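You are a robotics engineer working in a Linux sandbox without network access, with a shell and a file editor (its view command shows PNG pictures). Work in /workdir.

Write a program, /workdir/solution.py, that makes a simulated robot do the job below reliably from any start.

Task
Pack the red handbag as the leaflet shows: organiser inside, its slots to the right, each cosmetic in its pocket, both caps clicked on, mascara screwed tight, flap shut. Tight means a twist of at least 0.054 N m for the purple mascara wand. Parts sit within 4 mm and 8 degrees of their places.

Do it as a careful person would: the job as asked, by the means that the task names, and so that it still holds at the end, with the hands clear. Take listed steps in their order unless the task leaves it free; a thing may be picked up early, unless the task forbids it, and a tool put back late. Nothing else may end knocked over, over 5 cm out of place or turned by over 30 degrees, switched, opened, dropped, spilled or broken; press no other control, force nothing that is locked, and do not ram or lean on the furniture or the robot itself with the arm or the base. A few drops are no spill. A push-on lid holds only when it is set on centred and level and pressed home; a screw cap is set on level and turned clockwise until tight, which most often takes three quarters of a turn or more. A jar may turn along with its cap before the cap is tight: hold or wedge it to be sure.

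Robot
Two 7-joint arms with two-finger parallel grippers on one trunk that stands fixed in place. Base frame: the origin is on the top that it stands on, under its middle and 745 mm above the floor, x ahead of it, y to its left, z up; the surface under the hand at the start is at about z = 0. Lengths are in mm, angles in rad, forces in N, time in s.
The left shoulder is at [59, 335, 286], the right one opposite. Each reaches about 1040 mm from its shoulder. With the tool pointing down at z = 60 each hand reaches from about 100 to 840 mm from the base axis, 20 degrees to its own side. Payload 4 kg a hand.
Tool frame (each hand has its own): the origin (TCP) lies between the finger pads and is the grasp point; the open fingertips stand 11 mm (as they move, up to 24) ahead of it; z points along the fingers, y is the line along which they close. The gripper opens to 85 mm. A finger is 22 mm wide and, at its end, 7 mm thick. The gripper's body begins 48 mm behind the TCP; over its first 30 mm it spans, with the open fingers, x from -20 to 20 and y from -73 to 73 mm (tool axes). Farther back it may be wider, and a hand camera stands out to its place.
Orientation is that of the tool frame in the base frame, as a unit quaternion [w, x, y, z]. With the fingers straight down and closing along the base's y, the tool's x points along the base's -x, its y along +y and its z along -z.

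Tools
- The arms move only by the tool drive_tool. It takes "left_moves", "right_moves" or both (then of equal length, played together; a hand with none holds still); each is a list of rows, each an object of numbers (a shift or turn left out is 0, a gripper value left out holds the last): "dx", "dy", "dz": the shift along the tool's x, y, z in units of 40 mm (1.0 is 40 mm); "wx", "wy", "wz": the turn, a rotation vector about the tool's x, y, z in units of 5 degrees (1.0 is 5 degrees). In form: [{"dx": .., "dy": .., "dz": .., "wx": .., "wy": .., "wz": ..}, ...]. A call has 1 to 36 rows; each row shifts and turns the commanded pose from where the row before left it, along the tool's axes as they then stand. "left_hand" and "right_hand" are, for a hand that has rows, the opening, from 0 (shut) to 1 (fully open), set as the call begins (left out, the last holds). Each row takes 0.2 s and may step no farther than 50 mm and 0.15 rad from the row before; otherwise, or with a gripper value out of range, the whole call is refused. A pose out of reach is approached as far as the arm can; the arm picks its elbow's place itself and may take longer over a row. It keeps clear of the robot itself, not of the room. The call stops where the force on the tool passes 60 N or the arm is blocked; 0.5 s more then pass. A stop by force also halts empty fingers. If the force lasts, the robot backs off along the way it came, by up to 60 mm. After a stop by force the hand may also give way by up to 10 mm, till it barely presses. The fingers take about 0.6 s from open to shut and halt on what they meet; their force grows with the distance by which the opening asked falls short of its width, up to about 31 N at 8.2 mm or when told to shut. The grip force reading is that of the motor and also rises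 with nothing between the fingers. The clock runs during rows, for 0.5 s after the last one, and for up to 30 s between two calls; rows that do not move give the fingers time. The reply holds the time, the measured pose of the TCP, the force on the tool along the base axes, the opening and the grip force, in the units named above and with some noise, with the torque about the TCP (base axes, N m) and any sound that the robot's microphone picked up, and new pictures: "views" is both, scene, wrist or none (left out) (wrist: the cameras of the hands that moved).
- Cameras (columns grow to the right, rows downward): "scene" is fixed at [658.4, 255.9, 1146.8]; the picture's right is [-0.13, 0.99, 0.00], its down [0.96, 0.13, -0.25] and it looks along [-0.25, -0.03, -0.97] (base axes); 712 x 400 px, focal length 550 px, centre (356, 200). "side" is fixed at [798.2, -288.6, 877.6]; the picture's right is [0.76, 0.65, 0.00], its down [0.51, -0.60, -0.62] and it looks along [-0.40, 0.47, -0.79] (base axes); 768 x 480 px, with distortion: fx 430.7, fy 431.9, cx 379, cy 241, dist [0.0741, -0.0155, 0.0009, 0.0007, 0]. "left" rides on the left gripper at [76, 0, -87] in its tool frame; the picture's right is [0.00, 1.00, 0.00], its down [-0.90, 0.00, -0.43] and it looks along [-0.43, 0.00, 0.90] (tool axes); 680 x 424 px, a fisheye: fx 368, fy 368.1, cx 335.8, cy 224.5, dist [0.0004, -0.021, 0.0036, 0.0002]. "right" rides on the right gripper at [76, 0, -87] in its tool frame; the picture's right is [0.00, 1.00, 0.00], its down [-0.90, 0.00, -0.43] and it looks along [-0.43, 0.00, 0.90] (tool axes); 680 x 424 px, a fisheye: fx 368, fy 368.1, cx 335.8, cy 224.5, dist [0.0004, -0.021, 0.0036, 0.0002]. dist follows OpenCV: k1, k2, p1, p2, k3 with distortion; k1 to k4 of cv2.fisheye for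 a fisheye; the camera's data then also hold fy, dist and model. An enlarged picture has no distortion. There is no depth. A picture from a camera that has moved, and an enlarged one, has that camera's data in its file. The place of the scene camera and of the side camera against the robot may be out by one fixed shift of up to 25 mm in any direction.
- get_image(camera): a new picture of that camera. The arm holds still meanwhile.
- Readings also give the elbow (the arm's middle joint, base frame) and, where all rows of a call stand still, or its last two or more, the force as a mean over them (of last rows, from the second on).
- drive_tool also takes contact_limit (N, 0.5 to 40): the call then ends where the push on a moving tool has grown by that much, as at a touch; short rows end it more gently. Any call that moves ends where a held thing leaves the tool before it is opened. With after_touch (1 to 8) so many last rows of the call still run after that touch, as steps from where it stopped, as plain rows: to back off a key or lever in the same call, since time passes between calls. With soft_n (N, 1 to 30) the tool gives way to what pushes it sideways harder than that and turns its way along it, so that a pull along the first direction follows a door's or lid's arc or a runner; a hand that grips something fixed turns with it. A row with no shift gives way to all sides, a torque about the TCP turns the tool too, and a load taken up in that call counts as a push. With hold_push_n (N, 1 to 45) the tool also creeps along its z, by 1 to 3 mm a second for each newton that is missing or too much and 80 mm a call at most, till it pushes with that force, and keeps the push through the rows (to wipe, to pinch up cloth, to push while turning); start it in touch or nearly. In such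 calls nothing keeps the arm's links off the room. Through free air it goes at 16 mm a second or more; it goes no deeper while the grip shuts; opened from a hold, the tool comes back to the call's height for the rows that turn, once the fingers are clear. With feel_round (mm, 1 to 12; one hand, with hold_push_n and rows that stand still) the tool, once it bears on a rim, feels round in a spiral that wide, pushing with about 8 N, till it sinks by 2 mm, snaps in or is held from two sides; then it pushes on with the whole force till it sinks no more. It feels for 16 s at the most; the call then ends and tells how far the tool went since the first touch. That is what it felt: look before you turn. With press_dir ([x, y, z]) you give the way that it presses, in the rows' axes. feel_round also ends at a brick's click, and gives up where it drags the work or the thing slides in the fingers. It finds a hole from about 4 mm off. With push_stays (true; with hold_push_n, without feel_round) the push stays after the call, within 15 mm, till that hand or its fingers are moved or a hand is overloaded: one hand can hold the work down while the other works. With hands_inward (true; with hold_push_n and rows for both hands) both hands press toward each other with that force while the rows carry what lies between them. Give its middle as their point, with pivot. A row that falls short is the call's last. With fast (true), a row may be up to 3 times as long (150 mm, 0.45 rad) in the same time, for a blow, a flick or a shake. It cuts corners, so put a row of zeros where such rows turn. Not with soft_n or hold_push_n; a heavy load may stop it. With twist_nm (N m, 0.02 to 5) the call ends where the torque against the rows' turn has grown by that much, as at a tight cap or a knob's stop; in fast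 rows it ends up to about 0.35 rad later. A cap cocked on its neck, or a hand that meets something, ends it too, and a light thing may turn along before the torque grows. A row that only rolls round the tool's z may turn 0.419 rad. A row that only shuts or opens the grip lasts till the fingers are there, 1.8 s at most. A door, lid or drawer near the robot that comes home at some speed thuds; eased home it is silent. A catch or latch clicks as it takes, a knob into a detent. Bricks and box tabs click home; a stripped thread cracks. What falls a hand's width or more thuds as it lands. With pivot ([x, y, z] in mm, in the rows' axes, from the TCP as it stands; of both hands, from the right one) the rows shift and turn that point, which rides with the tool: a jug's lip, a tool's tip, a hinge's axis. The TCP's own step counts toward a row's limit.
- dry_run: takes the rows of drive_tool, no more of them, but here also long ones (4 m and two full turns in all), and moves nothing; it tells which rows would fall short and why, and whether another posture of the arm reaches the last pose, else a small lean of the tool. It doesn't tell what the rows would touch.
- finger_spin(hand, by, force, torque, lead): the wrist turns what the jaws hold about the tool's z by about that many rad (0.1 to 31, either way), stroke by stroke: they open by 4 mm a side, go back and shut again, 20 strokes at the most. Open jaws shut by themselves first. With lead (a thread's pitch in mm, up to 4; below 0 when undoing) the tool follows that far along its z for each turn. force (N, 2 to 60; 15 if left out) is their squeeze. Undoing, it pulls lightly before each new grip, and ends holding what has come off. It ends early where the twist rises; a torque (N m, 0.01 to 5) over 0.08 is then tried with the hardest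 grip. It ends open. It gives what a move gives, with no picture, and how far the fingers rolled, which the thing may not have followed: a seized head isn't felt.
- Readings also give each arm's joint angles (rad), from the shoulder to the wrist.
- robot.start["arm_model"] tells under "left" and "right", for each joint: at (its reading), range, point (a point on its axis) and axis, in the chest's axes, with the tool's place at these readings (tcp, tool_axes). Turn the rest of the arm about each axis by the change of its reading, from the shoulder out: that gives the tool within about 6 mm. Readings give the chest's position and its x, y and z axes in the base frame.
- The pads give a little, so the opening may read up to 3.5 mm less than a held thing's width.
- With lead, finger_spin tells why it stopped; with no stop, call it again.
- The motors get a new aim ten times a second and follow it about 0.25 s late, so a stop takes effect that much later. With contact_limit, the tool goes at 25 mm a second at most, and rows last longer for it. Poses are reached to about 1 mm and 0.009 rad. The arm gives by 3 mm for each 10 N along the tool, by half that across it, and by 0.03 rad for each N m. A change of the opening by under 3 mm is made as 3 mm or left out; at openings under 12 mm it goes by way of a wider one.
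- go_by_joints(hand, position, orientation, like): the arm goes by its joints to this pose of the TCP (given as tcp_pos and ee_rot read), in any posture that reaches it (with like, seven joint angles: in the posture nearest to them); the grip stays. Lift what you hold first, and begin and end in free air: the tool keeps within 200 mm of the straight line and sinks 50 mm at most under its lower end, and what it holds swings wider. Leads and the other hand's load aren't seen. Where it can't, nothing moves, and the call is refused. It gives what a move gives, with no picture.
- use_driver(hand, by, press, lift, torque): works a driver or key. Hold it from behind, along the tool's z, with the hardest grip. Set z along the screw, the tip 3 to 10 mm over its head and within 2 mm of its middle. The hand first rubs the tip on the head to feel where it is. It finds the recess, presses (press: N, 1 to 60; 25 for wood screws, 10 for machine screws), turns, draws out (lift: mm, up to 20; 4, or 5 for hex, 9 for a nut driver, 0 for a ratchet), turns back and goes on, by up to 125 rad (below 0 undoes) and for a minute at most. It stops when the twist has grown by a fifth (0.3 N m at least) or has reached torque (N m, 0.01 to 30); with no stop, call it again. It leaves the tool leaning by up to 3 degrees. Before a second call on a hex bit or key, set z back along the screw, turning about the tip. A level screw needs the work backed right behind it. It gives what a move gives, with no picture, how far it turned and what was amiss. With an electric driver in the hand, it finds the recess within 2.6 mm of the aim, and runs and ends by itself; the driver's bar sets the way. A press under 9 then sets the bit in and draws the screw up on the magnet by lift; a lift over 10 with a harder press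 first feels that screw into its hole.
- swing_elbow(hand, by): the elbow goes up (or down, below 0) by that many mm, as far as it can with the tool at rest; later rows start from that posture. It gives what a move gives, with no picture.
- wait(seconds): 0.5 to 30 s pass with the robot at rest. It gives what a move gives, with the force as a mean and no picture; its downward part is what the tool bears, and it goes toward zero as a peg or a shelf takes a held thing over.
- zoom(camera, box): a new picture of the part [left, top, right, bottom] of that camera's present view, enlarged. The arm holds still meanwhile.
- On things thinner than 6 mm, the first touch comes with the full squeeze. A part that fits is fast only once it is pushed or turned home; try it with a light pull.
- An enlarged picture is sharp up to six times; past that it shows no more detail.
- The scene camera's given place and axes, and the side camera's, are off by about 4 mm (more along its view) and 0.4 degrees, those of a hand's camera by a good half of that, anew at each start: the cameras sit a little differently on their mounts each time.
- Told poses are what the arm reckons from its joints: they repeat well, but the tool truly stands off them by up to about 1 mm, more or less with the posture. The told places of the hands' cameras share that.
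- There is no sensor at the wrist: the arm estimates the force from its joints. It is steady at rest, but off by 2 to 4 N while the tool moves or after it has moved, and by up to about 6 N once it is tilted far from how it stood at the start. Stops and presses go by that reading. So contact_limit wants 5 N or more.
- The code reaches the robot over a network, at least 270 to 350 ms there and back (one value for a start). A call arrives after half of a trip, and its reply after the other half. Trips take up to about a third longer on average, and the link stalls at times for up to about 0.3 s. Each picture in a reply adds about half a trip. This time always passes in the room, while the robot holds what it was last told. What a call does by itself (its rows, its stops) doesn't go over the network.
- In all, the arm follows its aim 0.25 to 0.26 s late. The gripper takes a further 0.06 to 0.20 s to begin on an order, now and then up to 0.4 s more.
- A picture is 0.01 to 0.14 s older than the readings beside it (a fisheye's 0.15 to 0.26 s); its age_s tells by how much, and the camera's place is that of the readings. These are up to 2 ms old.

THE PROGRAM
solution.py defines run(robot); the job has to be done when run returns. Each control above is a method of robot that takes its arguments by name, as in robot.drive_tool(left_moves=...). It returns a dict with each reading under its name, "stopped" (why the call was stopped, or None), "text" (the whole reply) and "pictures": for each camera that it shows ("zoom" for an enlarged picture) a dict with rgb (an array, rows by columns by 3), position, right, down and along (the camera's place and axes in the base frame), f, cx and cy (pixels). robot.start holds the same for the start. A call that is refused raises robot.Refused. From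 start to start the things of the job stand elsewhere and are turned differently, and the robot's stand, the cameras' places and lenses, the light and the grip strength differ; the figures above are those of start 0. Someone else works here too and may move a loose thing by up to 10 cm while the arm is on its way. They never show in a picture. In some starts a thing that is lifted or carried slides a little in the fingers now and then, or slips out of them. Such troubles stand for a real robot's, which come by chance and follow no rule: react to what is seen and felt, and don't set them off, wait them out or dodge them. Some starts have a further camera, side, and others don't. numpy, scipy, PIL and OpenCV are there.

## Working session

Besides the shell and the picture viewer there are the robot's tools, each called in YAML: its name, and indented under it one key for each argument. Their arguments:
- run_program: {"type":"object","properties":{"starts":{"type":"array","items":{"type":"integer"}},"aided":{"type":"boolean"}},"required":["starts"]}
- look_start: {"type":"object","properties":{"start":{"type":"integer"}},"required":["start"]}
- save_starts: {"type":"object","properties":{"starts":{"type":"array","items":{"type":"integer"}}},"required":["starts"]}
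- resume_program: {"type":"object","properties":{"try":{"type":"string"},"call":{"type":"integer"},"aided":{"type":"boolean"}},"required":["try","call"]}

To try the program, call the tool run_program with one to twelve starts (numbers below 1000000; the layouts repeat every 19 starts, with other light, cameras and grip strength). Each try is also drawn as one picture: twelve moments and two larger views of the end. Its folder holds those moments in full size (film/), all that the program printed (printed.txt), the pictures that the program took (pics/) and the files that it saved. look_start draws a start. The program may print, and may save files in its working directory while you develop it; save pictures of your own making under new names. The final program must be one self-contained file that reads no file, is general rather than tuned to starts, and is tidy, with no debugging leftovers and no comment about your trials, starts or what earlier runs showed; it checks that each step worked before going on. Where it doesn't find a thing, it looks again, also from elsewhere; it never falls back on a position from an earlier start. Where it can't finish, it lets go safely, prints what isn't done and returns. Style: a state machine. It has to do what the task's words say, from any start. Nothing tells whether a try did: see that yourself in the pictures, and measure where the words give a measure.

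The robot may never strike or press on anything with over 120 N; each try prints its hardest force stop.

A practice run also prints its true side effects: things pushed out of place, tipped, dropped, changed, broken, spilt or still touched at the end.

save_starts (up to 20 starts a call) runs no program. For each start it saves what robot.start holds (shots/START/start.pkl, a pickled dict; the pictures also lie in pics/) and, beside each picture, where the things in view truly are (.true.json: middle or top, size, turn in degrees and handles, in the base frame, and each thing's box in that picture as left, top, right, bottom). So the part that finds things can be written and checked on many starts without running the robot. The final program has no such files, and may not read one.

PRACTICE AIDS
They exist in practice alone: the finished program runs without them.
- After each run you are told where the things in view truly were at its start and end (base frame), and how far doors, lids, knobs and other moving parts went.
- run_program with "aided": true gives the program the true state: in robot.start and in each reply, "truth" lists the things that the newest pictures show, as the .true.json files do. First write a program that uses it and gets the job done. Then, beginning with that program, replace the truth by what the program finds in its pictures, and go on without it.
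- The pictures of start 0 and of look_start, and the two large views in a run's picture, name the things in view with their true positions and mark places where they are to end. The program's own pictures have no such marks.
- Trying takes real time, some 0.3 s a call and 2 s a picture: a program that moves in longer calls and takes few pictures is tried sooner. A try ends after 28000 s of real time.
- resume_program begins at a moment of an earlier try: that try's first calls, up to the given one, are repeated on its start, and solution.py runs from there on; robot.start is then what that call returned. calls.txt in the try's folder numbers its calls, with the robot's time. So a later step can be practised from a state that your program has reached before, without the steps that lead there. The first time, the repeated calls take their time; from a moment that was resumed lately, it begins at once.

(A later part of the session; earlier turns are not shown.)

```bash
cd /workdir; cat src/b_view.py; cat src/c_models.py
```

```text
# ---------------------------------------------------------------- pictures

CAMERA_AT = np.array([76.0, 0.0, -87.0])
CAMERA_AXES = unit([[0.0, 1.0, 0.0], [-0.9033, 0.0, -0.4291], [-0.4291, 0.0, 0.9033]])
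DARKER = -np.ones(3) / 3
MIXED = np.array([[0.3, 0.3, 0.3], [1.0, -1.0, 0.0], [0.5, 0.5, -1.0]])


class View:
    """A picture with its camera; mount is that camera's shift and turn away from where it is told to be."""

    def __init__(self, picture, mount):
        self.picture, self.mount = picture, mount
        self.rgb = cv2.GaussianBlur(picture["rgb"].astype(np.float32), (0, 0), 0.7)
        self.height, self.width = self.rgb.shape[:2]
        self.told_axes = np.array([picture[k] for k in ("right", "down", "along")], float)
        self.told_at = np.array(picture["position"], float)
        self.focal = np.array([picture["f"], picture.get("fy", picture["f"])], float)
        self.centre = np.array([picture["cx"], picture["cy"]], float) - 0.5

    def frame(self, mount=None):
        mount = self.mount if mount is None else mount
        return rotvec(mount[3:]) @ self.told_axes, self.told_at + self.told_axes.T @ mount[:3]

    @property
    def eye(self):
        return self.frame()[1]

    def tool(self):
        """The pose of the hand that carries this camera."""
        axes = self.told_axes.T @ CAMERA_AXES
        return self.told_at - axes @ CAMERA_AT, axes

    def project(self, points, mount=None):
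        axes, eye = self.frame(mount)
        q = (np.asarray(points, float) - eye) @ axes.T
        model, k = self.picture.get("model"), self.picture.get("dist")
        if model == "fisheye":
            r = np.hypot(q[..., 0], q[..., 1]) + 1e-9
            a = np.minimum(np.arctan2(r, q[..., 2]), 1.5)
            flat = q[..., :2] * (a * (1 + k[0] * a**2 + k[1] * a**4 + k[2] * a**6 + k[3] * a**8) / r)[..., None]
        else:
            flat = q[..., :2] / np.maximum(q[..., 2:], 1.0)
            if model == "radial":
                r2 = np.minimum((flat**2).sum(-1, keepdims=True), 2.0)
                flat = flat * (1 + k[0] * r2 + k[1] * r2**2)
        return flat * self.focal + self.centre

    def rays(self, pixels):
        flat = (np.asarray(pixels, float) - self.centre) / self.focal
        model, k = self.picture.get("model"), self.picture.get("dist")
        seen = np.linalg.norm(flat, axis=-1, keepdims=True) + 1e-9
        a = seen
        for _ in range(8 * bool(model)):
            a = seen / (1 + k[0] * a**2 + k[1] * a**4 + (k[2] * a**6 + k[3] * a**8) * (model == "fisheye"))
        side, ahead = (np.sin(a), np.cos(a)) if model == "fisheye" else (a, np.ones_like(a))
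        return unit(np.concatenate([flat / seen * side, ahead], -1) @ self.frame()[0])

    def on_level(self, pixels, z):
        rays, eye = self.rays(pixels), self.eye
        return eye + rays * (z - eye[2]) / np.minimum(rays[..., 2:], -1e-3)

    def shows(self, pixels, margin=3):
        return ((pixels >= margin) & (pixels <= [self.width - 1 - margin, self.height - 1 - margin])).all(-1)

    def sample(self, image, pixels):
        flat = pixels.reshape(len(pixels), -1, 2).astype(np.float32)
        found = cv2.remap(image, flat[..., 0], flat[..., 1], cv2.INTER_LINEAR, borderMode=cv2.BORDER_REPLICATE)
        return found.reshape(pixels.shape[:-1] + image.shape[2:])

    def edges(self, points, tangents, outward, reach, sense):
        """Search across each model edge, reach mm either way, for the best step of colour.

        sense is the colour by which the inside exceeds the outside; None takes any step.
        Gives the pixels found, the normals, mm per pixel and the height of each step.
        """
        pixels = self.project(points)
        along = unit(self.project(points + 0.2 * tangents) - pixels)
        normals = np.stack([along[:, 1], -along[:, 0]], 1)
        normals *= np.where(((self.project(points + 0.2 * outward) - pixels) * normals).sum(1) < 0, -1, 1)[:, None]
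        scale = np.maximum((points - self.eye) @ self.told_axes[2], 20.0) / self.focal[0]
        half = int(np.clip(np.ceil(reach / np.median(scale)), 2, 70))
        offsets = np.arange(-half - 2, half + 3)
        grid = pixels[:, None] + offsets[None, :, None] * normals[:, None]
        profile = sum(self.sample(self.rgb, grid + k * along[:, None]) for k in (-3, -1.5, 0, 1.5, 3)) / 5
        step = (profile[:, 1:-3] - profile[:, 3:-1]) * 0.7 + (profile[:, :-4] - profile[:, 4:]) * 0.3
        score = np.linalg.norm(step @ MIXED.T, axis=2) if sense is None else step @ sense
        peaks = np.zeros_like(score)
        inner = score[:, 1:-1]
        peaks[:, 1:-1] = inner * ((inner >= score[:, :-2]) & (inner >= score[:, 2:]))
        best = np.clip((peaks * (1 - 0.5 * (offsets[2:-2] / half) ** 2)).argmax(1), 1, score.shape[1] - 2)
        index = np.arange(len(points))
        before, top, after = (score[index, best + k] for k in (-1, 0, 1))
        fine = np.clip(0.5 * (before - after) / np.minimum(before - 2 * top + after, -1e-3), -0.5, 0.5)
        found = pixels + (best - half + fine)[:, None] * normals
        return found, normals, scale, peaks[index, best] * self.shows(found) * self.shows(pixels)


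def fit_edges(views, outline, guess, spread, reaches=(4.0, 2.0, 1.0, 0.6), mount_spread=None):
    """Fit a model's parameters to the edges in the views, and on request the camera's mount with them.

    outline(parameters, view, hide) gives groups of (points, tangents, outward, sense, visible).
    Gives the parameters and the share of the visible outline that lies on an edge.
    """
    guess, spread = np.array(guess, float), np.array(spread, float)
    count, mount = len(guess), views[0].mount
    if mount_spread is not None:
        guess, spread = np.r_[guess, mount], np.r_[spread, mount_spread]
    now, share = np.zeros(len(guess)), 0.0
    for reach in reaches:
        values = guess + now * spread
        found, total = [], 0
        for view in views:
            for number, (points, tangents, outward, sense, visible) in enumerate(outline(values[:count], view, True)):
                keep = np.flatnonzero(visible & view.shows(view.project(points)))
                if len(keep):
                    pixels, normals, scale, height = view.edges(points[keep], tangents[keep], outward[keep], reach, sense)
                    good = height > 2.5
                    weight = np.clip(height / 10.0, 0.3, 1.0)
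                    found.append((view, number, keep[good], pixels[good], normals[good], scale[good], weight[good]))
                    total += len(keep)
        if sum(len(f[2]) for f in found) < 8:
            return values[:count], 0.0
        weights = np.concatenate([f[6] for f in found])
        pixel_size = np.concatenate([f[5] for f in found])

        def misses(x):
            values = guess + x * spread
            trial = values[count:] if mount_spread is not None else None
            groups = {id(view): outline(values[:count], view, False) for view in views}
            return np.concatenate([((view.project(groups[id(view)][number][0][keep], trial) - pixels) * normals).sum(1)
                                   * scale for view, number, keep, pixels, normals, scale, _ in found])

        miss = misses(now)
        slopes = np.stack([(misses(now + 0.01 * e) - miss) / 0.01 for e in np.eye(len(now))], 1)
        change, width = np.zeros(len(now)), np.maximum(0.25 * reach, 0.5 * pixel_size)
        for _ in range(12):
            w = weights / (1 + ((miss + slopes @ change) / width) ** 2) ** 2 / (3.0 * width) ** 2
            change = -np.linalg.solve(slopes.T @ (slopes * w[:, None]) + np.eye(len(now)), slopes.T @ (w * miss) + now)
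        now = now + change
        share = float((np.abs(miss + slopes @ change) < np.maximum(0.35, 0.8 * pixel_size)).sum() / total)
        if mount_spread is not None:
            mount[:] = (guess + now * spread)[count:]
    return (guess + now * spread)[:count], share


def ring(centre, radius, count=36, axes=np.eye(3)):
    """Points, tangents and outward directions of a circle about the third of the axes."""
    a = np.arange(count) * 2 * np.pi / count
    outward = np.cos(a)[:, None] * axes[:, 0] + np.sin(a)[:, None] * axes[:, 1]
    return np.asarray(centre) + radius * outward, np.cross(axes[:, 2], outward), outward


def oblong(centre, half_x, half_y, corner=0.0, counts=(10, 10)):
    """The same for a level rectangle with rounded corners."""
    parts = []
    for k in range(4):
        out, tangent = heading(k * np.pi / 2), heading((k + 1) * np.pi / 2)
        depth, half = (half_x, half_y) if k % 2 == 0 else (half_y, half_x)
        s = (np.arange(counts[k % 2]) + 0.5) / counts[k % 2] * 2 - 1
        points = depth * out + s[:, None] * (half - max(corner, 1.0)) * tangent
        parts.append((points, np.tile(tangent, (len(s), 1)), np.tile(out, (len(s), 1))))
        if corner > 3:
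            arc = np.array([heading((k + a) * np.pi / 2) for a in (0.15, 0.38, 0.62, 0.85)])
            parts.append(((depth - corner) * out + (half - corner) * tangent + corner * arc, np.cross(UP, arc), arc))
    points, tangents, outward = (np.concatenate(p) for p in zip(*parts))
    return points + centre, tangents, outward


def joined(curves):
    return tuple(np.concatenate(p) for p in zip(*curves))


def placed(curve, origin, axes):
    points, tangents, outward = curve
    return points @ axes.T + origin, tangents @ axes.T, outward @ axes.T
# ---------------------------------------------------------------- the things of the job
# The bag's frame has x toward its front and y toward the right end of the leaflet's drawings.

BOARD_TOP, HOLE_FLOOR, RIM = 22.0, 10.0, 137.0
BOARD_AT, BOARD_HALF = np.array([-10.0, 0.0, 0.0]), (160.0, 380.0)
BAG_HALF, BAG_CORNER, BAG_WALL, BAG_FLOOR = (44.2, 123.6), 28.0, 3.0, 28.0
HINGE, FLAP_OPEN = np.array([-46.0, 0.0, 140.0]), np.radians(172.0)
FLAP_LONG, FLAP_LIP, FLAP_HALF = 96.0, 66.0, 127.0
DECK, TAB_TOP, POCKET_DEPTH = 35.0, 100.0, 28.0
STAND_AT = np.array([95.0, -260.0, 0.0])

GOLD, RED, PURPLE = np.array([0.5, 0.3, -0.8]), np.array([0.9, -0.7, -0.2]), np.array([0.2, -0.8, 0.6])
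TEAL, ORANGE, PINK = np.array([-0.9, 0.5, 0.4]), np.array([0.8, 0.0, -0.8]), np.array([0.8, -0.8, 0.0])


class Turned:
    """A round thing, as sections (from, to, radius at from, radius at to, colour) along its axis."""

    def __init__(self, name, colour, sections, grip):
        self.name, self.colour, self.sections, self.grip = name, colour, sections, grip
        self.length = sections[-1][1]
        self.radius = max(s[2] for s in sections)
        self.heights = np.array([z for s in sections for z in (s[0] + 1e-3, s[1] - 1e-3)])
        self.radii = np.array([r for s in sections for r in s[2:4]])
        self.half = (self.radius, self.radius)

    def width_at(self, z):
        return 2 * float(np.interp(z, self.heights, self.radii))

    def distance(self, q):
        """Roughly the signed distance of points given in the thing's own frame."""
        side = np.hypot(q[..., 0], q[..., 1])
        return np.min([np.maximum(side - max(s[2:4]), np.maximum(s[0] - q[..., 2], q[..., 2] - s[1]))
                       for s in self.sections], 0)

    def hulls(self):
        return [(np.r_[ring([0, 0, z0], r0, 12)[0], ring([0, 0, z1], r1, 12)[0]], sense)
                for z0, z1, r0, r1, sense in self.sections]

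    def outline(self, eye, hide):
        """The contour as seen from eye, all in the thing's own frame."""
        groups, away = [], max(np.hypot(eye[0], eye[1]), self.radius + 0.5)
        toward = np.arctan2(eye[1], eye[0])
        for k, (z0, z1, r0, r1, sense) in enumerate(self.sections):
            share = np.linspace(0, 1, max(2, int((z1 - z0) / 2.5)) + 2)[1:-1, None]
            curves, visible = [], []
            for side in (-1, 1):
                out = heading(toward + side * np.arccos(r0 / away))
                points = (z0 + share * (z1 - z0)) * UP + (r0 + share * (r1 - r0)) * out
                tangent = unit((z1 - z0) * UP + (r1 - r0) * out)
                curves.append((points, np.tile(tangent, (len(share), 1)), np.tile(out, (len(share), 1))))
                visible.append(np.full(len(share), r0 == r1 and away > r0 + 3))
            below = self.sections[k - 1][3] if k else 0.0
            above = self.sections[k + 1][2] if k + 1 < len(self.sections) else 0.0
            for z, r, face, step in ((z0, r0, -1.0, r0 - below), (z1, r1, 1.0, r1 - above)):
                if step > 1.0:
                    points, tangents, out = ring([0, 0, z - 0.3 * face], r - 0.2, 32)
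                    curves.append((points, tangents, out + face * UP))
                    visible.append(((eye - points) * out).sum(1) * (eye[2] - z) * face < 0)
            curve, visible = joined(curves), np.concatenate(visible)
            if hide:
                visible &= unhidden(curve[0] + 0.5 * curve[2], eye, self.distance, self.length + 10, 1.5)
            groups.append((*curve, sense, visible))
        return groups


class Slab:
    """A flat box that stands on its edge, long along its x."""

    def __init__(self, name, colour, sense, half, length, grip):
        self.name, self.colour, self.sense, self.half, self.length, self.grip = name, colour, sense, half, length, grip
        self.radius = float(np.hypot(*half))

    def distance(self, q):
        return box_distance(q, *self.half, 0.0, self.length)

    def hulls(self):
        return [(box_corners(*self.half, 0.0, self.length), self.sense)]

    def outline(self, eye, hide):
        half, middle = np.array([*self.half, self.length / 2]), UP * self.length / 2
        curves, visible = [], []
        for k in range(3):
            along, first, second = np.roll(np.eye(3), -k, 0)
            s = np.linspace(-1, 1, max(4, int(half[k] / 1.5)))[:, None] * (half[k] - 2.0)
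            for a in (first, -first):
                for b in (second, -second):
                    centre = middle + (a + b) * half
                    curves.append((centre + s * along, np.tile(along, (len(s), 1)), np.tile(a + b, (len(s), 1))))
                    visible.append(np.full(len(s), ((eye - centre) @ a) * ((eye - centre) @ b) < 0))
        return [(*joined(curves), self.sense, np.concatenate(visible))]


LIPSTICK = Turned("lipstick", "gold", [(0, 34, 9.5, 9.5, GOLD), (34, 56.5, 6.9, 6.9, GOLD), (56.5, 65, 5.7, 5.7, RED),
                                       (65, 71, 5.7, 2.0, RED)], grip=43.0)
MASCARA = Turned("mascara", "purple", [(0, 62, 8.0, 8.0, PURPLE)], grip=46.0)
PERFUME = Turned("perfume", "teal", [(0, 60, 11.5, 11.5, TEAL), (60, 72, 7.6, 7.6, None), (72, 80, 6.2, 6.2, None)],
                 grip=44.0)
SERUM = Turned("serum", "orange", [(0, 50, 14.0, 14.0, ORANGE), (50, 55, 13.0, 9.0, ORANGE), (55, 69, 9.5, 9.5, None),
                                   (69, 93, 6.0, 6.0, None)], grip=57.0)
LIPSTICK_CAP = Turned("lipstick cap", "gold", [(0, 42, 9.5, 9.5, GOLD)], grip=28.0)
PERFUME_CAP = Turned("perfume cap", "teal", [(0, 26, 11.5, 11.5, TEAL)], grip=10.0)
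WAND = Turned("mascara wand", "purple", [(0, 18, 2.6, 2.6, DARKER), (18, 48, 1.6, 1.6, DARKER),
                                         (48, 83, 8.0, 8.0, PURPLE)], grip=62.0)
CARTON = Slab("highlighter carton", "pink", PINK, (23.0, 8.0), 72.0, grip=56.0)
COMPACT = Slab("blusher compact", "black", DARKER, (22.0, 6.0), 60.0, grip=46.0)

POCKETS = {LIPSTICK: -96.0, MASCARA: -64.0, PERFUME: -31.0, SERUM: 33.0, CARTON: 69.0, COMPACT: 101.0}
RESTS = {LIPSTICK: (15, -330, 10), MASCARA: (15, -260, 10), PERFUME: (15, -190, 10), LIPSTICK_CAP: (95, -330, 10),
         WAND: (95, -260, 28), PERFUME_CAP: (95, -190, 22), SERUM: (60, 200, 22), CARTON: (-50, 220, 10),
         COMPACT: (-50, 300, 10)}
PLAY = 0.4


def box_distance(q, half_x, half_y, low, high, corner=0.0):
    flat = np.abs(q[..., :2]) - [half_x - corner, half_y - corner]
    side = np.linalg.norm(np.maximum(flat, 0), axis=-1) + np.minimum(flat.max(-1), 0) - corner
    height = np.maximum(low - q[..., 2], q[..., 2] - high)
    return np.hypot(np.maximum(side, 0), np.maximum(height, 0)) + np.minimum(np.maximum(side, height), 0)


def box_corners(half_x, half_y, low, high):
    return np.array([[x, y, z] for x in (-half_x, half_x) for y in (-half_y, half_y) for z in (low, high)])


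def unhidden(points, eye, distance, reach, step):
    lines = points[:, None] + unit(eye - points)[:, None] * np.arange(step, reach, step)[None, :, None]
    return distance(lines).min(1) > 0


class Place:
    """Where a thing is: its origin and its axes."""

    def __init__(self, origin, axes):
        self.origin, self.axes = np.array(origin, float), np.array(axes, float)

    @classmethod
    def level(cls, x, y, z, yaw=0.0):
        return cls([x, y, z], about_z(yaw))

    @property
    def yaw(self):
        return float(np.arctan2(self.axes[1, 0], self.axes[0, 0]))

    @property
    def axis(self):
        return self.axes[:, 2]

    def out(self, q):
        return np.asarray(q, float) @ self.axes.T + self.origin

    def within(self, p):
        return (np.asarray(p, float) - self.origin) @ self.axes

    def nudged(self, change):
        """Shifted, and turned about its origin, by amounts along its own axes."""
        return Place(self.out(change[:3]), self.axes @ rotvec(change[3:]))

    def __matmul__(self, inner):
        return Place(self.out(inner.origin), self.axes @ inner.axes)

    def inverse(self):
        return Place(self.within(np.zeros(3)), self.axes.T)


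def mouth(thing, centre):
    """The edge of the pocket or hole that takes this thing."""
    if isinstance(thing, Slab):
        return oblong(centre, thing.half[0] + 0.5, thing.half[1] + 0.55, counts=(5, 12))
    return ring(centre, thing.radius + PLAY)


class Organiser:
    name, colour, length, half, radius = "organiser", "beige", TAB_TOP, (33.0, 116.0), 118.0
    mouths = joined([mouth(thing, [0, y, DECK]) for thing, y in POCKETS.items()])
    border = oblong([0, 0, DECK], 33.0, 116.0, 16.5, (6, 36))

    def distance(self, q):
        return np.minimum(box_distance(q, 33, 116, 0, DECK, 16.5), box_distance(q, 22, 5, DECK, TAB_TOP))

    def hulls(self):
        border = oblong([0, 0, 0], 33.0, 116.0, 16.5, (1, 4))[0]
        return [(np.r_[border, border + DECK * UP], None), (box_corners(22, 5, DECK, TAB_TOP), None)]

    def outline(self, eye, hide):
        facing_away = ((self.border[0] - eye) * self.border[2]).sum(1) > 0
        groups = [(*self.mouths, DARKER, np.ones(len(self.mouths[0]), bool)), (*self.border, None, facing_away)]
        if hide:
            for points, _, _, _, visible in groups:
                visible &= unhidden(points, eye, lambda q: box_distance(q, 23, 6, 0, TAB_TOP + 1), 110, 3.0)
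        return groups


class Bag:
    name, colour = "handbag", "red"
    rim = oblong([0, 0, RIM - 0.7], *BAG_HALF, BAG_CORNER, (10, 40))

    def __init__(self):
        self.flap = FLAP_OPEN

    def flap_place(self, angle=None):
        return Place(HINGE, rotvec([0, -(self.flap if angle is None else angle), 0]))

    def flap_distance(self, q):
        q = self.flap_place().within(q)
        return np.minimum(box_distance(q - [FLAP_LONG / 2, 0, 0], FLAP_LONG / 2, FLAP_HALF, -2.5, 2.5),
                          box_distance(q - [FLAP_LONG - 2.5, 0, 0], 2.5, FLAP_HALF, -FLAP_LIP, 0))

    def distance(self, q):
        inside = box_distance(q, BAG_HALF[0] - BAG_WALL, BAG_HALF[1] - BAG_WALL, BAG_FLOOR, 999, BAG_CORNER - BAG_WALL)
        shell = np.maximum(box_distance(q, *BAG_HALF, BOARD_TOP, RIM, BAG_CORNER), -inside)
        return np.minimum(shell, self.flap_distance(q))

    def hulls(self):
        rim = oblong([0, 0, 0], *BAG_HALF, BAG_CORNER, (1, 5))[0]
        flap = self.flap_place()
        parts = [np.r_[rim + BOARD_TOP * UP, rim + RIM * UP]]
        for y in (-0.75, -0.25, 0.25, 0.75):
            parts.append(flap.out(box_corners(FLAP_LONG / 2, FLAP_HALF / 4, -2, 2) + [FLAP_LONG / 2, y * FLAP_HALF, 0]))
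            parts.append(flap.out(box_corners(2, FLAP_HALF / 4, -FLAP_LIP, 0) + [FLAP_LONG - 2, y * FLAP_HALF, 0]))
        return [(part, RED) for part in parts]

    def outline(self, eye, hide):
        points, _, outward = self.rim
        visible = (((points - eye) * outward).sum(1) > 0) & (points[:, 0] > -30)
        return [(*self.rim, RED, visible)]


ORGANISER = Organiser()


def finger_distance(q, opening):
    """Signed distance to the fingers and their nearest links, in the tool's frame."""
    back, out = tip_reach(opening) - q[..., 2], np.abs(q[..., 1]) - opening / 2
    thick = np.interp(back, [0, 6, 6.5, 39, 44, 48, 110], [7, 7, 13.3, 13.3, 28, 32, 50])
    wide = np.interp(back, [37, 38, 60, 66], [11, 14, 15, 20])
    return np.maximum.reduce([-back, -out, out - thick, np.abs(q[..., 0]) - wide])


def hand_points(opening):
    """Points on the outside of the hand and wrist, in the tool's frame."""
    tip, half = tip_reach(opening), opening / 2
    profile = [(half, tip, 11), (half + 7, tip, 11), (half + 7, tip - 6.5, 11), (half + 13.3, tip - 7, 11),
               (half + 13.3, tip - 39, 11), (half + 28, tip - 44, 12), (half + 32, tip - 49, 14),
               (66 + opening / 12, -68 - opening / 6, 12), (42, -95, 20)]
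    inner = [(half, tip, 11), (half, tip - 38, 11), (half + 3, tip - 45, 15), (20, -50, 19), (20, -80, 20)]
    points = []
    for line in (profile, inner):
        for a, b in zip(np.array(line[:-1]), np.array(line[1:])):
            for share in np.linspace(0, 1, int(np.linalg.norm(b - a) / 5) + 2):
                y, z, x = a + share * (b - a)
                points += [(x * across, y * side, z) for across in (-1, -0.5, 0, 0.5, 1) for side in (-1, 1)]
    for z in np.arange(-88, -320, -16):
        points += ring([0, 0, z], 39 if z > -170 else 47, 16)[0].tolist()
    for x0, x1, y, z0, z1 in ((-20, 20, 20, -47, -47), (-56, -30, 18, -84, -128), (60, 102, 22, -79, -124),
                              (40, 86, 46, -124, -175)):
        points += [(x, s, z) for x in np.linspace(x0, x1, 5) for s in np.linspace(-y, y, 5) for z in np.linspace(z0, z1, 3)]
    return np.unique(np.round(points, 1), axis=0)


def outline_of(thing, place, view, hide, screen=None):
    """A thing's outline in the base frame; screen gives the distance to whatever else may hide it."""
    groups = []
    for *curve, sense, visible in thing.outline(place.within(view.eye), hide):
        points, tangents, outward = placed(curve, place.origin, place.axes)
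        if hide and screen is not None and visible.any():
            visible = visible.copy()
            visible[visible] = unhidden(points[visible] + 0.8 * outward[visible], view.eye,
                                        lambda p: screen(p, view), 220, 2.5)
        groups.append((points, tangents, outward, sense, visible))
    return groups


def fit_place(views, thing, guess, spread, screen=None, reaches=(4.0, 2.0, 1.0, 0.6), mount_spread=None):
    """Refine a thing's place; spread says how far it may shift along and turn about each of its axes."""
    free = np.flatnonzero(spread)

    def moved(values):
        change = np.zeros(6)
        change[free] = values
        return guess.nudged(change)

    values, share = fit_edges(views, lambda v, view, hide: outline_of(thing, moved(v), view, hide, screen),
                              np.zeros(len(free)), np.array(spread, float)[free], reaches, mount_spread)
    return moved(values), share
```

```bash
cd /workdir; cat dev/dv.py; cat dev/exp.py; cat dev/mont.py; cat solution.py; cat show_truth.py
```

```text
"""dev helpers: wraps robot to log calls"""
import sys,pickle,numpy as np,glob
np.set_printoptions(precision=2,suppress=True,linewidth=200)
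def extra(r):
    keep=[l for l in r['text'].split('\n') if not l.startswith(('t:','left_','right_','chest','left joints','right joints','stops so far'))]
    return ' | '.join(keep)
class Log:
    def __init__(s,robot,verbose=True):
        s.r=robot; s.start=dict(robot.start); s.Refused=robot.Refused; s.n=0; s.k=0; s.truth={}; s.v=verbose
        if 'arm_model' not in s.start: s.start['arm_model']=pickle.load(open('/workdir/shots/0/start.pkl','rb'))['arm_model']
        s.upd(robot.start); s.last=robot.start
    def upd(s,r):
        for t in r.get('truth') or []: s.truth[t['name']]=t
    def __getattr__(s,name):
        def f(**k):
            r=getattr(s.r,name)(**k); s.n+=1; s.upd(r)
            if 'left_tcp_pos' in r: s.last=r
            if name in('zoom','get_image'):
                pic=dict(list(r['pictures'].values())[0]); pic['cam']=k['camera']; pic['truth']=r.get('truth'); pic['reading']={a:v for a,v in s.last.items() if a not in('pictures','truth','text')}
                pickle.dump(pic,open('shot%03d.pkl'%s.k,'wb'))
                if s.v: print(' #%d shot %d'%(s.n,s.k),k['camera'])
                s.k+=1
            elif s.v and name!='dry_run':
                h=k.get('hand') or ('right' if 'right_moves' in k else 'left')
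                o={a:v for a,v in k.items() if not a.endswith('_moves') and a not in('position','orientation','like','hand')}
                print(' #%d'%s.n,name[:5],h[0],len(k.get(h+'_moves',[])),o or '',r[h+'_tcp_pos'],'F',r[h+'_contact_force'],'M',r[h+'_moment'],'op',r[h+'_opening'],r[h+'_gripper_force'],r['stopped'] or '',extra(r),'t',r['t'])
            return r
        return f
def source(*parts):
    return '\n\n'.join(open(f).read() for f in sorted(glob.glob('/workdir/src/*.py')) if not parts or f.split('/')[-1][0] in parts)
def load(run,i): return pickle.load(open(glob.glob('/workdir/runs/%03d_*'%run)[0]+'/shot%03d.pkl'%i,'rb'))
def overlay(view,groups,s=1.0,gain=1.3):
    import cv2
    im=np.clip(255*(view.picture['rgb'][...,::-1]/255.)**(1/gain),0,255).astype(np.uint8)
    im=cv2.resize(im,None,fx=s,fy=s,interpolation=cv2.INTER_CUBIC if s>=1 else cv2.INTER_AREA)
    for g in groups:
        px=(view.project(g[0])+.5)*s-.5
        for (x,y),v in zip(px,g[4]):
            if abs(x)<5000 and abs(y)<5000 and v: cv2.circle(im,(int(x*16),int(y*16)),14,(0,255,0),-1,cv2.LINE_AA,4)
    return im
def sheet(ims,cols,out='/workdir/my/a.png'):
    import cv2
    h=max(i.shape[0] for i in ims); w=max(i.shape[1] for i in ims)
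    I=[cv2.copyMakeBorder(i,0,h-i.shape[0],0,w-i.shape[1],0) for i in ims]
    while len(I)%cols: I.append(I[0]*0)
    cv2.imwrite(out,np.vstack([np.hstack(I[k:k+cols]) for k in range(0,len(I),cols)]))
import sys; sys.path.insert(0,'/workdir/dev')
from dv import *
exec(source('a','b','c'))
rad=np.radians
NAMES={LIPSTICK:'gold lipstick',MASCARA:'purple mascara',PERFUME:'teal perfume spray',SERUM:'orange serum bottle',LIPSTICK_CAP:'gold lipstick cap',PERFUME_CAP:'teal perfume cap',WAND:'purple mascara wand',CARTON:'pink highlighter carton',COMPACT:'black blusher compact',ORGANISER:'beige organiser'}
class X:
    def __init__(s,robot,mount=None):
        s.robot=Log(robot); s.L=Arm(s.robot,'left'); s.R=Arm(s.robot,'right'); s.T=s.robot.truth; s.mount=np.zeros(6) if mount is None else np.array(mount); s.k=0
        s.fish=pickle.load(open('/workdir/shots/0/start.pkl','rb'))['pictures']['left']
    def true(s,th):
        t=s.T[NAMES[th]]; return Place.level(*t['centre'][:2],t['foot_top_z'][0],rad(t['yaw']-90))
    def bag(s):
        t=s.T['red handbag']; return Place.level(*t['centre'][:2],0,rad(t['yaw']-90))
    def zoom(s,pts,m=12):
        v=View(s.fish,np.zeros(6)); tp,ta=s.L.pose(); v.told_axes=CAMERA_AXES@ta.T; v.told_at=tp+ta@CAMERA_AT
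        c=v.project(np.array(pts,float)); lo=np.maximum(c.min(0)-m,0); hi=np.minimum(c.max(0)+m,[680,424])
        v=View(s.robot.zoom(camera='left',box=[*map(float,lo),*map(float,hi)])['pictures']['zoom'],s.mount); v.opening=s.L.opening; return v
    def screen(s,p,view):
        return finger_distance(Place(*view.tool()).within(p),view.opening)-0.5
    def draw(s,view,*pairs):
        g=[]
        for th,pl in pairs: g+=outline_of(th,pl,view,True,s.screen)
        cv2.imwrite('ov%02d.png'%s.k,overlay(view,g)); s.k+=1
    def travel(s,p,psi,z=250,**k):
        ax=tool_axes(psi); L=s.L
        return L.path([(at_height(L.aim_p,max(z,L.aim_p[2])),None,40),(at_height(p,max(z,p[2])),ax,45),(p,ax,40)],**k)
    def tell(s,*ths):
        s.robot.get_image(camera='left')
        for th in ths: print('TRUE',s.T[NAMES.get(th,th)])
def corners(th,pl): return pl.out(np.concatenate([h[0] for h in th.hulls()]))
import sys,cv2,numpy as np,glob
def mont(files,out,cols=2,w=None,label=True):
    I=[cv2.imread(f) for f in files]
    w=w or max(i.shape[1] for i in I)
    I=[cv2.resize(i,(w,int(round(i.shape[0]*w/i.shape[1]))),interpolation=cv2.INTER_AREA if i.shape[1]>w else cv2.INTER_CUBIC) for i in I]
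    h=max(i.shape[0] for i in I)
    I=[cv2.copyMakeBorder(i,0,h-i.shape[0],0,0,0) for i in I]
    if label:
        for i,f in zip(I,files): cv2.putText(i,f.split('/')[-1][:-4],(3,14),0,0.45,(0,255,255),1)
    while len(I)%cols: I.append(I[0]*0)
    cv2.imwrite(out,np.vstack([np.hstack(I[k:k+cols]) for k in range(0,len(I),cols)]))
if __name__=='__main__':
    run=glob.glob('/workdir/runs/%03d_*'%int(sys.argv[1]))[0]; cols=int(sys.argv[2]); w=int(sys.argv[3])
    fs=[]
    for a in sys.argv[4:]:
        if a.isdigit(): fs+=sorted(glob.glob(run+'/pics/%03d_*.png'%int(a)))
        else: fs+=sorted(glob.glob(run+'/'+a))
    mont(fs,'/workdir/my/a.png',cols,w)
exec(open('/workdir/dev/exp.py').read())
def run(robot):
    x=X(robot,[-0.539,-0.548,-2.41,0.00162,0.00022,-0.00017]); L=x.L
    x.robot.get_image(camera='side'); bag=x.bag(); bag.origin+=[-1.2,0,0]
    def st():
        v=x.robot.v; x.robot.v=False; r=x.robot.get_image(camera='side'); x.robot.v=v
        f=x.T['red handbag flap']; print('    flap',f['now'],f['handles'],'bag',x.T['red handbag']['centre'],r['text'][-200:] if 'heard' in r['text'] else '')
    psi=bag.yaw-rad(90)
    def at(a,rho=110):
        return bag.out(HINGE+[rho*np.cos(rad(a))-7,30,rho*np.sin(rad(a))+24.2])
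    L.jump(at(165)+[0,0,110],psi); L.grip(0)
    L.go(at(165),step=25,settle=2)
    a=165
    for b in (155,145,130,115,100,90,85,80,75,70,65,60):
        for c in np.arange(a-2.5,b-1,-2.5):
            pass
        rows=[];now=(L.aim_p,L.aim_r)
        for c in np.arange(a-2.5,b-1,-2.5):
            g=(at(c),L.aim_r); rows+=L.rows_to(now,g,10); now=g
        L.drive(rows+[{}]*2); L.aim_p=now[0]; a=b; st()
    x.robot.wait(seconds=2); st()
    L.go(L.aim_p+[0,0,60]); st()
    x.robot.zoom(camera='side',box=[300,150,520,330])
import json,glob,pickle,sys
for s in (map(int,sys.argv[1:]) if len(sys.argv)>1 else range(19)):
    th={}
    for f in glob.glob(f'shots/{s}/pics/*.true.json'):
        for t in json.load(open(f))['things']: th[t['name']]=t
    d=pickle.load(open(f'shots/{s}/start.pkl','rb'))
    print('==',s,list(d['pictures']),d['left_tcp_pos'],d['right_tcp_pos'],d['chest position'],d['pictures']['scene']['position'],d['pictures']['scene']['rgb'].shape,d['pictures']['left']['rgb'].shape, d['pictures']['left']['f'])
    for n,t in sorted(th.items()):
        print('  %-26s'%n,t['centre'],t.get('size'),t.get('yaw'),t.get('tilt'),t.get('foot_top_z'),t.get('now',''),t.get('pivot',''))
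```

```bash
cd /workdir; python3 show_truth.py 0 4 5 10 15 18; cat runs/023_start17/printed.txt | cut -c1-220
```

```text
== 0 ['scene', 'right', 'left', 'side'] [432.6, 570.2, 309.4] [375.7, 12.3, 324.1] [0.0, -0.1, 285.8] [ 658.4  255.9 1146.8] (400, 712, 3) (424, 680, 3) 368.0
  beige organiser            [251.0, 34.0, 72.0] [232.0, 66.0, 100.0] 90.0 0 [22.0, 122.0]  
  black blusher compact      [305.0, 592.0, 40.0] [12.0, 44.0, 60.0] 90.0 0 [10.0, 70.0]  
  gold lipstick              [371.0, -38.0, 46.0] [19.0, 19.0, 71.0] 90.0 0 [10.0, 81.0]  
  gold lipstick cap          [463.0, -108.0, 10.0] [19.0, 19.0, 42.0] 120.0 90 [0.0, 19.0]  
  handbag leaflet            [40.0, 615.0, 133.0] [420.0, 193.0, 265.0] 81.0 0 [0.0, 265.0]  
  orange serum bottle        [415.0, 493.0, 69.0] [28.0, 28.0, 93.0] 90.0 0 [22.0, 115.0]  
  pink highlighter carton    [305.0, 512.0, 46.0] [16.0, 46.0, 72.0] 90.0 0 [10.0, 82.0]  
  purple mascara             [371.0, 32.0, 41.0] [16.0, 16.0, 62.0] 90.0 0 [10.0, 72.0]  
  purple mascara wand        [451.0, 33.0, 70.0] [16.0, 16.0, 83.0] 90.0 0 [28.0, 111.0]  
  red handbag                [355.0, 292.0, 80.0] [250.0, 90.0, 115.0] 90.0 0 [22.0, 137.0]  
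  red handbag flap           [245.0, 292.0, 163.0] None None None None 172.0 [309.0, 292.0, 140.0]
  steel wand stand           [451.0, 33.0, 49.0] [44.0, 44.0, 54.0] 90.0 0 [22.0, 76.0]  
  teal perfume cap           [451.0, 103.0, 35.0] [23.0, 23.0, 26.0] 90.0 0 [22.0, 48.0]  
  teal perfume spray         [523.0, 239.0, 40.0] [23.0, 23.0, 80.0] 43.0 0 [0.0, 80.0]  
  white work board           [345.0, 292.0, 11.0] [760.0, 320.0, 22.0] 90.0 0 [0.0, 22.0]  
== 4 ['scene', 'right', 'left', 'side'] [382.9, 474.8, 326.5] [452.0, 82.5, 330.5] [0.2, -0.1, 285.8] [ 484.4  510.9 1221.6] (400, 712, 3) (424, 680, 3) 368.0
  beige organiser            [230.0, 73.0, 72.0] [232.0, 66.0, 100.0] 88.0 0 [22.0, 122.0]  
  black blusher compact      [303.0, 629.0, 40.0] [12.0, 44.0, 60.0] 88.0 0 [10.0, 70.0]  
  gold lipstick              [546.0, 50.0, 9.0] [19.0, 19.0, 71.0] 87.0 90 [-2.0, 21.0]  
  gold lipstick cap          [530.0, -73.0, 10.0] [19.0, 19.0, 42.0] -127.0 90 [0.0, 19.0]  
  orange serum bottle        [410.0, 525.0, 69.0] [28.0, 28.0, 93.0] 88.0 0 [22.0, 115.0]  
  pink highlighter carton    [301.0, 549.0, 46.0] [16.0, 46.0, 72.0] 88.0 0 [10.0, 82.0]  
  purple mascara             [350.0, 67.0, 41.0] [16.0, 16.0, 62.0] 88.0 0 [10.0, 72.0]  
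  purple mascara wand        [430.0, 64.0, 70.0] [16.0, 16.0, 83.0] 88.0 0 [28.0, 111.0]  
  red handbag                [343.0, 327.0, 80.0] [250.0, 90.0, 115.0] 88.0 0 [22.0, 137.0]  
  red handbag flap           [233.0, 331.0, 163.0] None None None None 172.0 [297.0, 329.0, 140.0]
  steel wand stand           [430.0, 64.0, 49.0] [44.0, 44.0, 54.0] 88.0 0 [22.0, 76.0]  
  teal perfume cap           [432.0, 134.0, 35.0] [23.0, 23.0, 26.0] 88.0 0 [22.0, 48.0]  
  teal perfume spray         [352.0, 137.0, 50.0] [23.0, 23.0, 80.0] 88.0 0 [10.0, 90.0]  
  white work board           [333.0, 328.0, 11.0] [760.0, 320.0, 22.0] 88.0 0 [0.0, 22.0]  
== 5 ['scene', 'right', 'left', 'side'] [434.3, 452.0, 397.5] [375.6, 4.9, 349.8] [0.0, 0.0, 285.8] [ 889.9  544.  1472.5] (400, 712, 3) (424, 680, 3) 368.0
  beige organiser            [270.0, 36.0, 72.0] [232.0, 66.0, 100.0] 91.0 0 [22.0, 122.0]  
  black blusher compact      [310.0, 595.0, 40.0] [12.0, 44.0, 60.0] 91.0 0 [10.0, 70.0]  
  gold lipstick              [192.0, 40.0, 36.0] [19.0, 19.0, 71.0] -35.0 0 [0.0, 71.0]  
  gold lipstick cap          [472.0, -31.0, 31.0] [19.0, 19.0, 42.0] 91.0 0 [10.0, 52.0]  
  orange serum bottle        [423.0, 498.0, 69.0] [28.0, 28.0, 93.0] 91.0 0 [22.0, 115.0]  
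  pink highlighter carton    [312.0, 515.0, 46.0] [16.0, 46.0, 72.0] 91.0 0 [10.0, 82.0]  
  purple mascara             [390.0, 37.0, 41.0] [16.0, 16.0, 62.0] 91.0 0 [10.0, 72.0]  
  purple mascara wand        [470.0, 39.0, 70.0] [16.0, 16.0, 83.0] 91.0 0 [28.0, 111.0]  
  red handbag                [368.0, 296.0, 80.0] [250.0, 90.0, 115.0] 91.0 0 [22.0, 137.0]  
  red handbag flap           [258.0, 293.0, 163.0] None None None None 172.0 [322.0, 295.0, 140.0]
  steel wand stand           [470.0, 39.0, 49.0] [44.0, 44.0, 54.0] 91.0 0 [22.0, 76.0]  
  teal perfume cap           [468.0, 109.0, 35.0] [23.0, 23.0, 26.0] 91.0 0 [22.0, 48.0]  
  teal perfume spray         [138.0, 142.0, 11.0] [23.0, 23.0, 80.0] 78.0 90 [-5.0, 27.0]  
  white work board           [358.0, 296.0, 11.0] [760.0, 320.0, 22.0] 91.0 0 [0.0, 22.0]  
== 10 ['scene', 'right', 'left', 'side'] [454.8, 431.2, 315.0] [373.3, -40.5, 381.8] [-0.2, -0.1, 285.9] [ 752.3  183.  1106.7] (400, 712, 3) (424, 680, 3) 368.0
  beige organiser            [178.0, 87.0, 72.0] [232.0, 66.0, 100.0] 44.0 0 [22.0, 122.0]  
  black blusher compact      [617.0, 435.0, 40.0] [12.0, 44.0, 60.0] 44.0 0 [10.0, 70.0]  
  gold lipstick              [210.0, -49.0, 46.0] [19.0, 19.0, 71.0] 44.0 0 [10.0, 81.0]  
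  gold lipstick cap          [265.0, -107.0, 31.0] [19.0, 19.0, 42.0] 44.0 0 [10.0, 52.0]  
  handbag leaflet            [289.0, 597.0, 133.0] [420.0, 193.0, 265.0] 50.0 0 [0.0, 265.0]  
  orange serum bottle        [622.0, 287.0, 69.0] [28.0, 28.0, 93.0] 44.0 0 [22.0, 115.0]  
  pink highlighter carton    [560.0, 380.0, 46.0] [16.0, 46.0, 72.0] 44.0 0 [10.0, 82.0]  
  purple mascara             [260.0, -1.0, 41.0] [16.0, 16.0, 62.0] 44.0 0 [10.0, 72.0]  
  purple mascara wand        [316.0, -58.0, 70.0] [16.0, 16.0, 83.0] 44.0 0 [28.0, 111.0]  
  red handbag                [437.0, 191.0, 80.0] [250.0, 90.0, 115.0] 44.0 0 [22.0, 137.0]  
  red handbag flap           [360.0, 270.0, 163.0] None None None None 172.0 [405.0, 224.0, 140.0]
  steel wand stand           [316.0, -58.0, 49.0] [44.0, 44.0, 54.0] 44.0 0 [22.0, 76.0]  
  teal perfume cap           [366.0, -10.0, 35.0] [23.0, 23.0, 26.0] 44.0 0 [22.0, 48.0]  
  teal perfume spray         [300.0, 313.0, 40.0] [23.0, 23.0, 80.0] -170.0 0 [0.0, 80.0]  
  white work board           [430.0, 198.0, 11.0] [760.0, 320.0, 22.0] 44.0 0 [0.0, 22.0]  
== 15 ['scene', 'right', 'left', 'side'] [374.7, 503.5, 390.9] [498.9, -335.4, 244.5] [0.1, 0.1, 285.9] [ 575.6  126.5 1258.6] (400, 712, 3) (424, 680, 3) 368.0
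  beige organiser            [218.0, 45.0, 72.0] [232.0, 66.0, 100.0] 92.0 0 [22.0, 122.0]  
  black blusher compact      [256.0, 605.0, 40.0] [12.0, 44.0, 60.0] 92.0 0 [10.0, 70.0]  
  gold lipstick              [340.0, -23.0, 46.0] [19.0, 19.0, 71.0] 92.0 0 [10.0, 81.0]  
  gold lipstick cap          [420.0, -20.0, 31.0] [19.0, 19.0, 42.0] 92.0 0 [10.0, 52.0]  
  orange serum bottle        [369.0, 508.0, 69.0] [28.0, 28.0, 93.0] 92.0 0 [22.0, 115.0]  
  pink highlighter carton    [258.0, 525.0, 46.0] [16.0, 46.0, 72.0] 92.0 0 [10.0, 82.0]  
  purple mascara             [338.0, 47.0, 41.0] [16.0, 16.0, 62.0] 92.0 0 [10.0, 72.0]  
  purple mascara wand        [418.0, 50.0, 70.0] [16.0, 16.0, 83.0] 92.0 0 [28.0, 111.0]  
  red handbag                [315.0, 307.0, 80.0] [250.0, 90.0, 115.0] 92.0 0 [22.0, 137.0]  
  red handbag flap           [205.0, 303.0, 163.0] None None None None 172.0 [269.0, 305.0, 140.0]
  steel wand stand           [418.0, 50.0, 49.0] [44.0, 44.0, 54.0] 92.0 0 [22.0, 76.0]  
  teal perfume cap           [416.0, 120.0, 35.0] [23.0, 23.0, 26.0] 92.0 0 [22.0, 48.0]  
  teal perfume spray         [105.0, 89.0, 11.0] [23.0, 23.0, 80.0] -106.0 90 [-5.0, 27.0]  
  white work board           [305.0, 306.0, 11.0] [760.0, 320.0, 22.0] 92.0 0 [0.0, 22.0]  
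== 18 ['scene', 'right', 'left', 'side'] [452.9, 617.7, 300.4] [459.6, -12.4, 380.7] [0.2, -0.0, 285.8] [ 931.8  187.4 1445.4] (400, 712, 3) (424, 680, 3) 368.0
  beige organiser            [255.0, 32.0, 72.0] [232.0, 66.0, 100.0] 90.0 0 [22.0, 122.0]  
  black blusher compact      [310.0, 590.0, 40.0] [12.0, 44.0, 60.0] 90.0 0 [10.0, 70.0]  
  gold lipstick              [473.0, -105.0, 36.0] [19.0, 19.0, 71.0] -103.0 0 [0.0, 71.0]  
  gold lipstick cap          [528.0, -51.0, 10.0] [19.0, 19.0, 42.0] -160.0 90 [0.0, 19.0]  
  orange serum bottle        [420.0, 490.0, 69.0] [28.0, 28.0, 93.0] 90.0 0 [22.0, 115.0]  
  pink highlighter carton    [310.0, 510.0, 46.0] [16.0, 46.0, 72.0] 90.0 0 [10.0, 82.0]  
  purple mascara             [375.0, 30.0, 41.0] [16.0, 16.0, 62.0] 90.0 0 [10.0, 72.0]  
  purple mascara wand        [455.0, 30.0, 70.0] [16.0, 16.0, 83.0] 90.0 0 [28.0, 111.0]  
  red handbag                [360.0, 290.0, 80.0] [250.0, 90.0, 115.0] 90.0 0 [22.0, 137.0]  
  red handbag flap           [250.0, 290.0, 163.0] None None None None 172.0 [314.0, 290.0, 140.0]
  steel wand stand           [455.0, 30.0, 49.0] [44.0, 44.0, 54.0] 90.0 0 [22.0, 76.0]  
  teal perfume cap           [455.0, 100.0, 35.0] [23.0, 23.0, 26.0] 90.0 0 [22.0, 48.0]  
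  teal perfume spray         [145.0, 258.0, 11.0] [23.0, 23.0, 80.0] -88.0 90 [-2.0, 25.0]  
  white work board           [350.0, 290.0, 11.0] [760.0, 320.0, 22.0] 90.0 0 [0.0, 22.0]  
 #1 shot 0 side
 #2 go_by l 0  [190.1, 319.8, 302.5] F [-0.6, 0.4, 0.4] M [0.12, -0.12, -0.04] op 85.3 0.1   t 473.1
 #3 drive l 1 {'left_hand': 0.0} [190.0, 319.8, 302.4] F [-0.4, 0.5, 0.3] M [0.12, -0.09, -0.04] op 0.0 18.0   t 474.7
 #4 drive l 7  [189.0, 319.0, 203.1] F [-13.9, 4.8, 37.1] M [0.12, -1.09, 0.17] op 0.0 17.8   t 476.9
 #5 drive l 6  [194.3, 320.0, 205.1] F [-16.8, -1.2, 18.8] M [0.26, -0.81, -0.07] op 0.0 18.2   t 478.9
    flap 172.0 [[214.0, 290.0, 216.0]] bag [352.0, 286.0, 79.0] 
 #7 drive l 6  [207.6, 320.1, 215.7] F [-2.0, 0.5, -1.0] M [0.02, -0.11, -0.08] op 0.0 17.7   t 481.4
    flap 171.2 [[217.0, 291.0, 217.0]] bag [355.0, 286.0, 80.0] 
 #9 drive l 8  [227.4, 320.1, 237.6] F [-6.8, 0.0, 2.2] M [0.04, -0.47, 0.09] op 0.0 18.4   t 484.4
    flap 156.1 [[241.0, 290.0, 238.0]] bag [355.0, 286.0, 79.0] 
 #11 drive l 8  [253.2, 319.1, 254.4] F [-5.1, 0.5, 8.5] M [0.06, -0.22, 0.0] op 0.0 18.1   t 487.3
    flap 139.6 [[272.0, 289.0, 254.0]] bag [355.0, 286.0, 79.0] 
 #13 drive l 8  [281.8, 318.4, 263.8] F [-4.6, 0.9, 11.5] M [-0.18, -0.22, 0.12] op 0.0 17.7   t 490.2
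    flap 123.5 [[305.0, 288.0, 260.0]] bag [355.0, 286.0, 79.0] 
 #15 drive l 6  [302.0, 317.5, 266.3] F [-2.7, 0.5, 16.1] M [-0.19, -0.34, 0.05] op 0.0 18.0   t 492.7
    flap 112.1 [[328.0, 287.0, 258.0]] bag [355.0, 286.0, 79.0] 
 #17 drive l 4  [312.5, 317.0, 266.2] F [0.0, -0.7, 19.6] M [-0.06, -0.33, 0.14] op 0.0 17.9   t 494.8
    flap 106.4 [[340.0, 287.0, 256.0]] bag [355.0, 286.0, 79.0] 
 #19 drive l 4  [322.1, 316.6, 265.3] F [1.7, -0.7, 17.9] M [0.22, -0.32, 0.08] op 0.0 18.3   t 496.9
    flap 100.8 [[351.0, 287.0, 252.0]] bag [355.0, 286.0, 79.0] 
 #21 drive l 4  [330.1, 316.8, 256.8] F [1.6, -1.8, 5.5] M [0.23, -0.11, 0.04] op 0.0 18.0   t 499.0
    flap 76.0 [[361.0, 286.0, 235.0]] bag [345.0, 287.0, 86.0] 
 #23 drive l 4  [339.4, 317.0, 254.2] F [1.8, -0.4, 3.9] M [-0.18, -0.05, 0.02] op 0.0 18.4   t 501.2
    flap 72.5 [[370.0, 286.0, 230.0]] bag [347.0, 287.0, 85.0] 
 #25 drive l 4  [347.7, 317.0, 249.2] F [1.3, -1.6, 3.1] M [0.24, -0.18, 0.2] op 0.0 17.6   t 503.3
    flap 66.0 [[379.0, 286.0, 221.0]] bag [346.0, 287.0, 86.0] 
 #27 drive l 4  [356.4, 317.5, 243.9] F [0.8, -0.1, 3.4] M [0.24, -0.21, 0.24] op 0.0 17.5   t 505.4
    flap 60.9 [[387.0, 285.0, 212.0]] bag [346.0, 287.0, 85.0] 
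 #29 wait l 0 {'seconds': 2} [356.4, 317.5, 243.8] F [0.7, -0.2, 3.2] M [0.25, -0.22, 0.24] op 0.0 17.6   t 508.7
    flap 60.8 [[387.0, 285.0, 212.0]] bag [346.0, 287.0, 85.0] 
 #31 drive l 2  [356.3, 317.6, 303.1] F [0.3, -0.7, -0.9] M [0.36, 0.09, 0.05] op 0.0 17.8  heard: click t 510.4
    flap -0.0 [[411.0, 285.0, 78.0]] bag [355.0, 287.0, 80.0] 
 #33 shot 15 side
```

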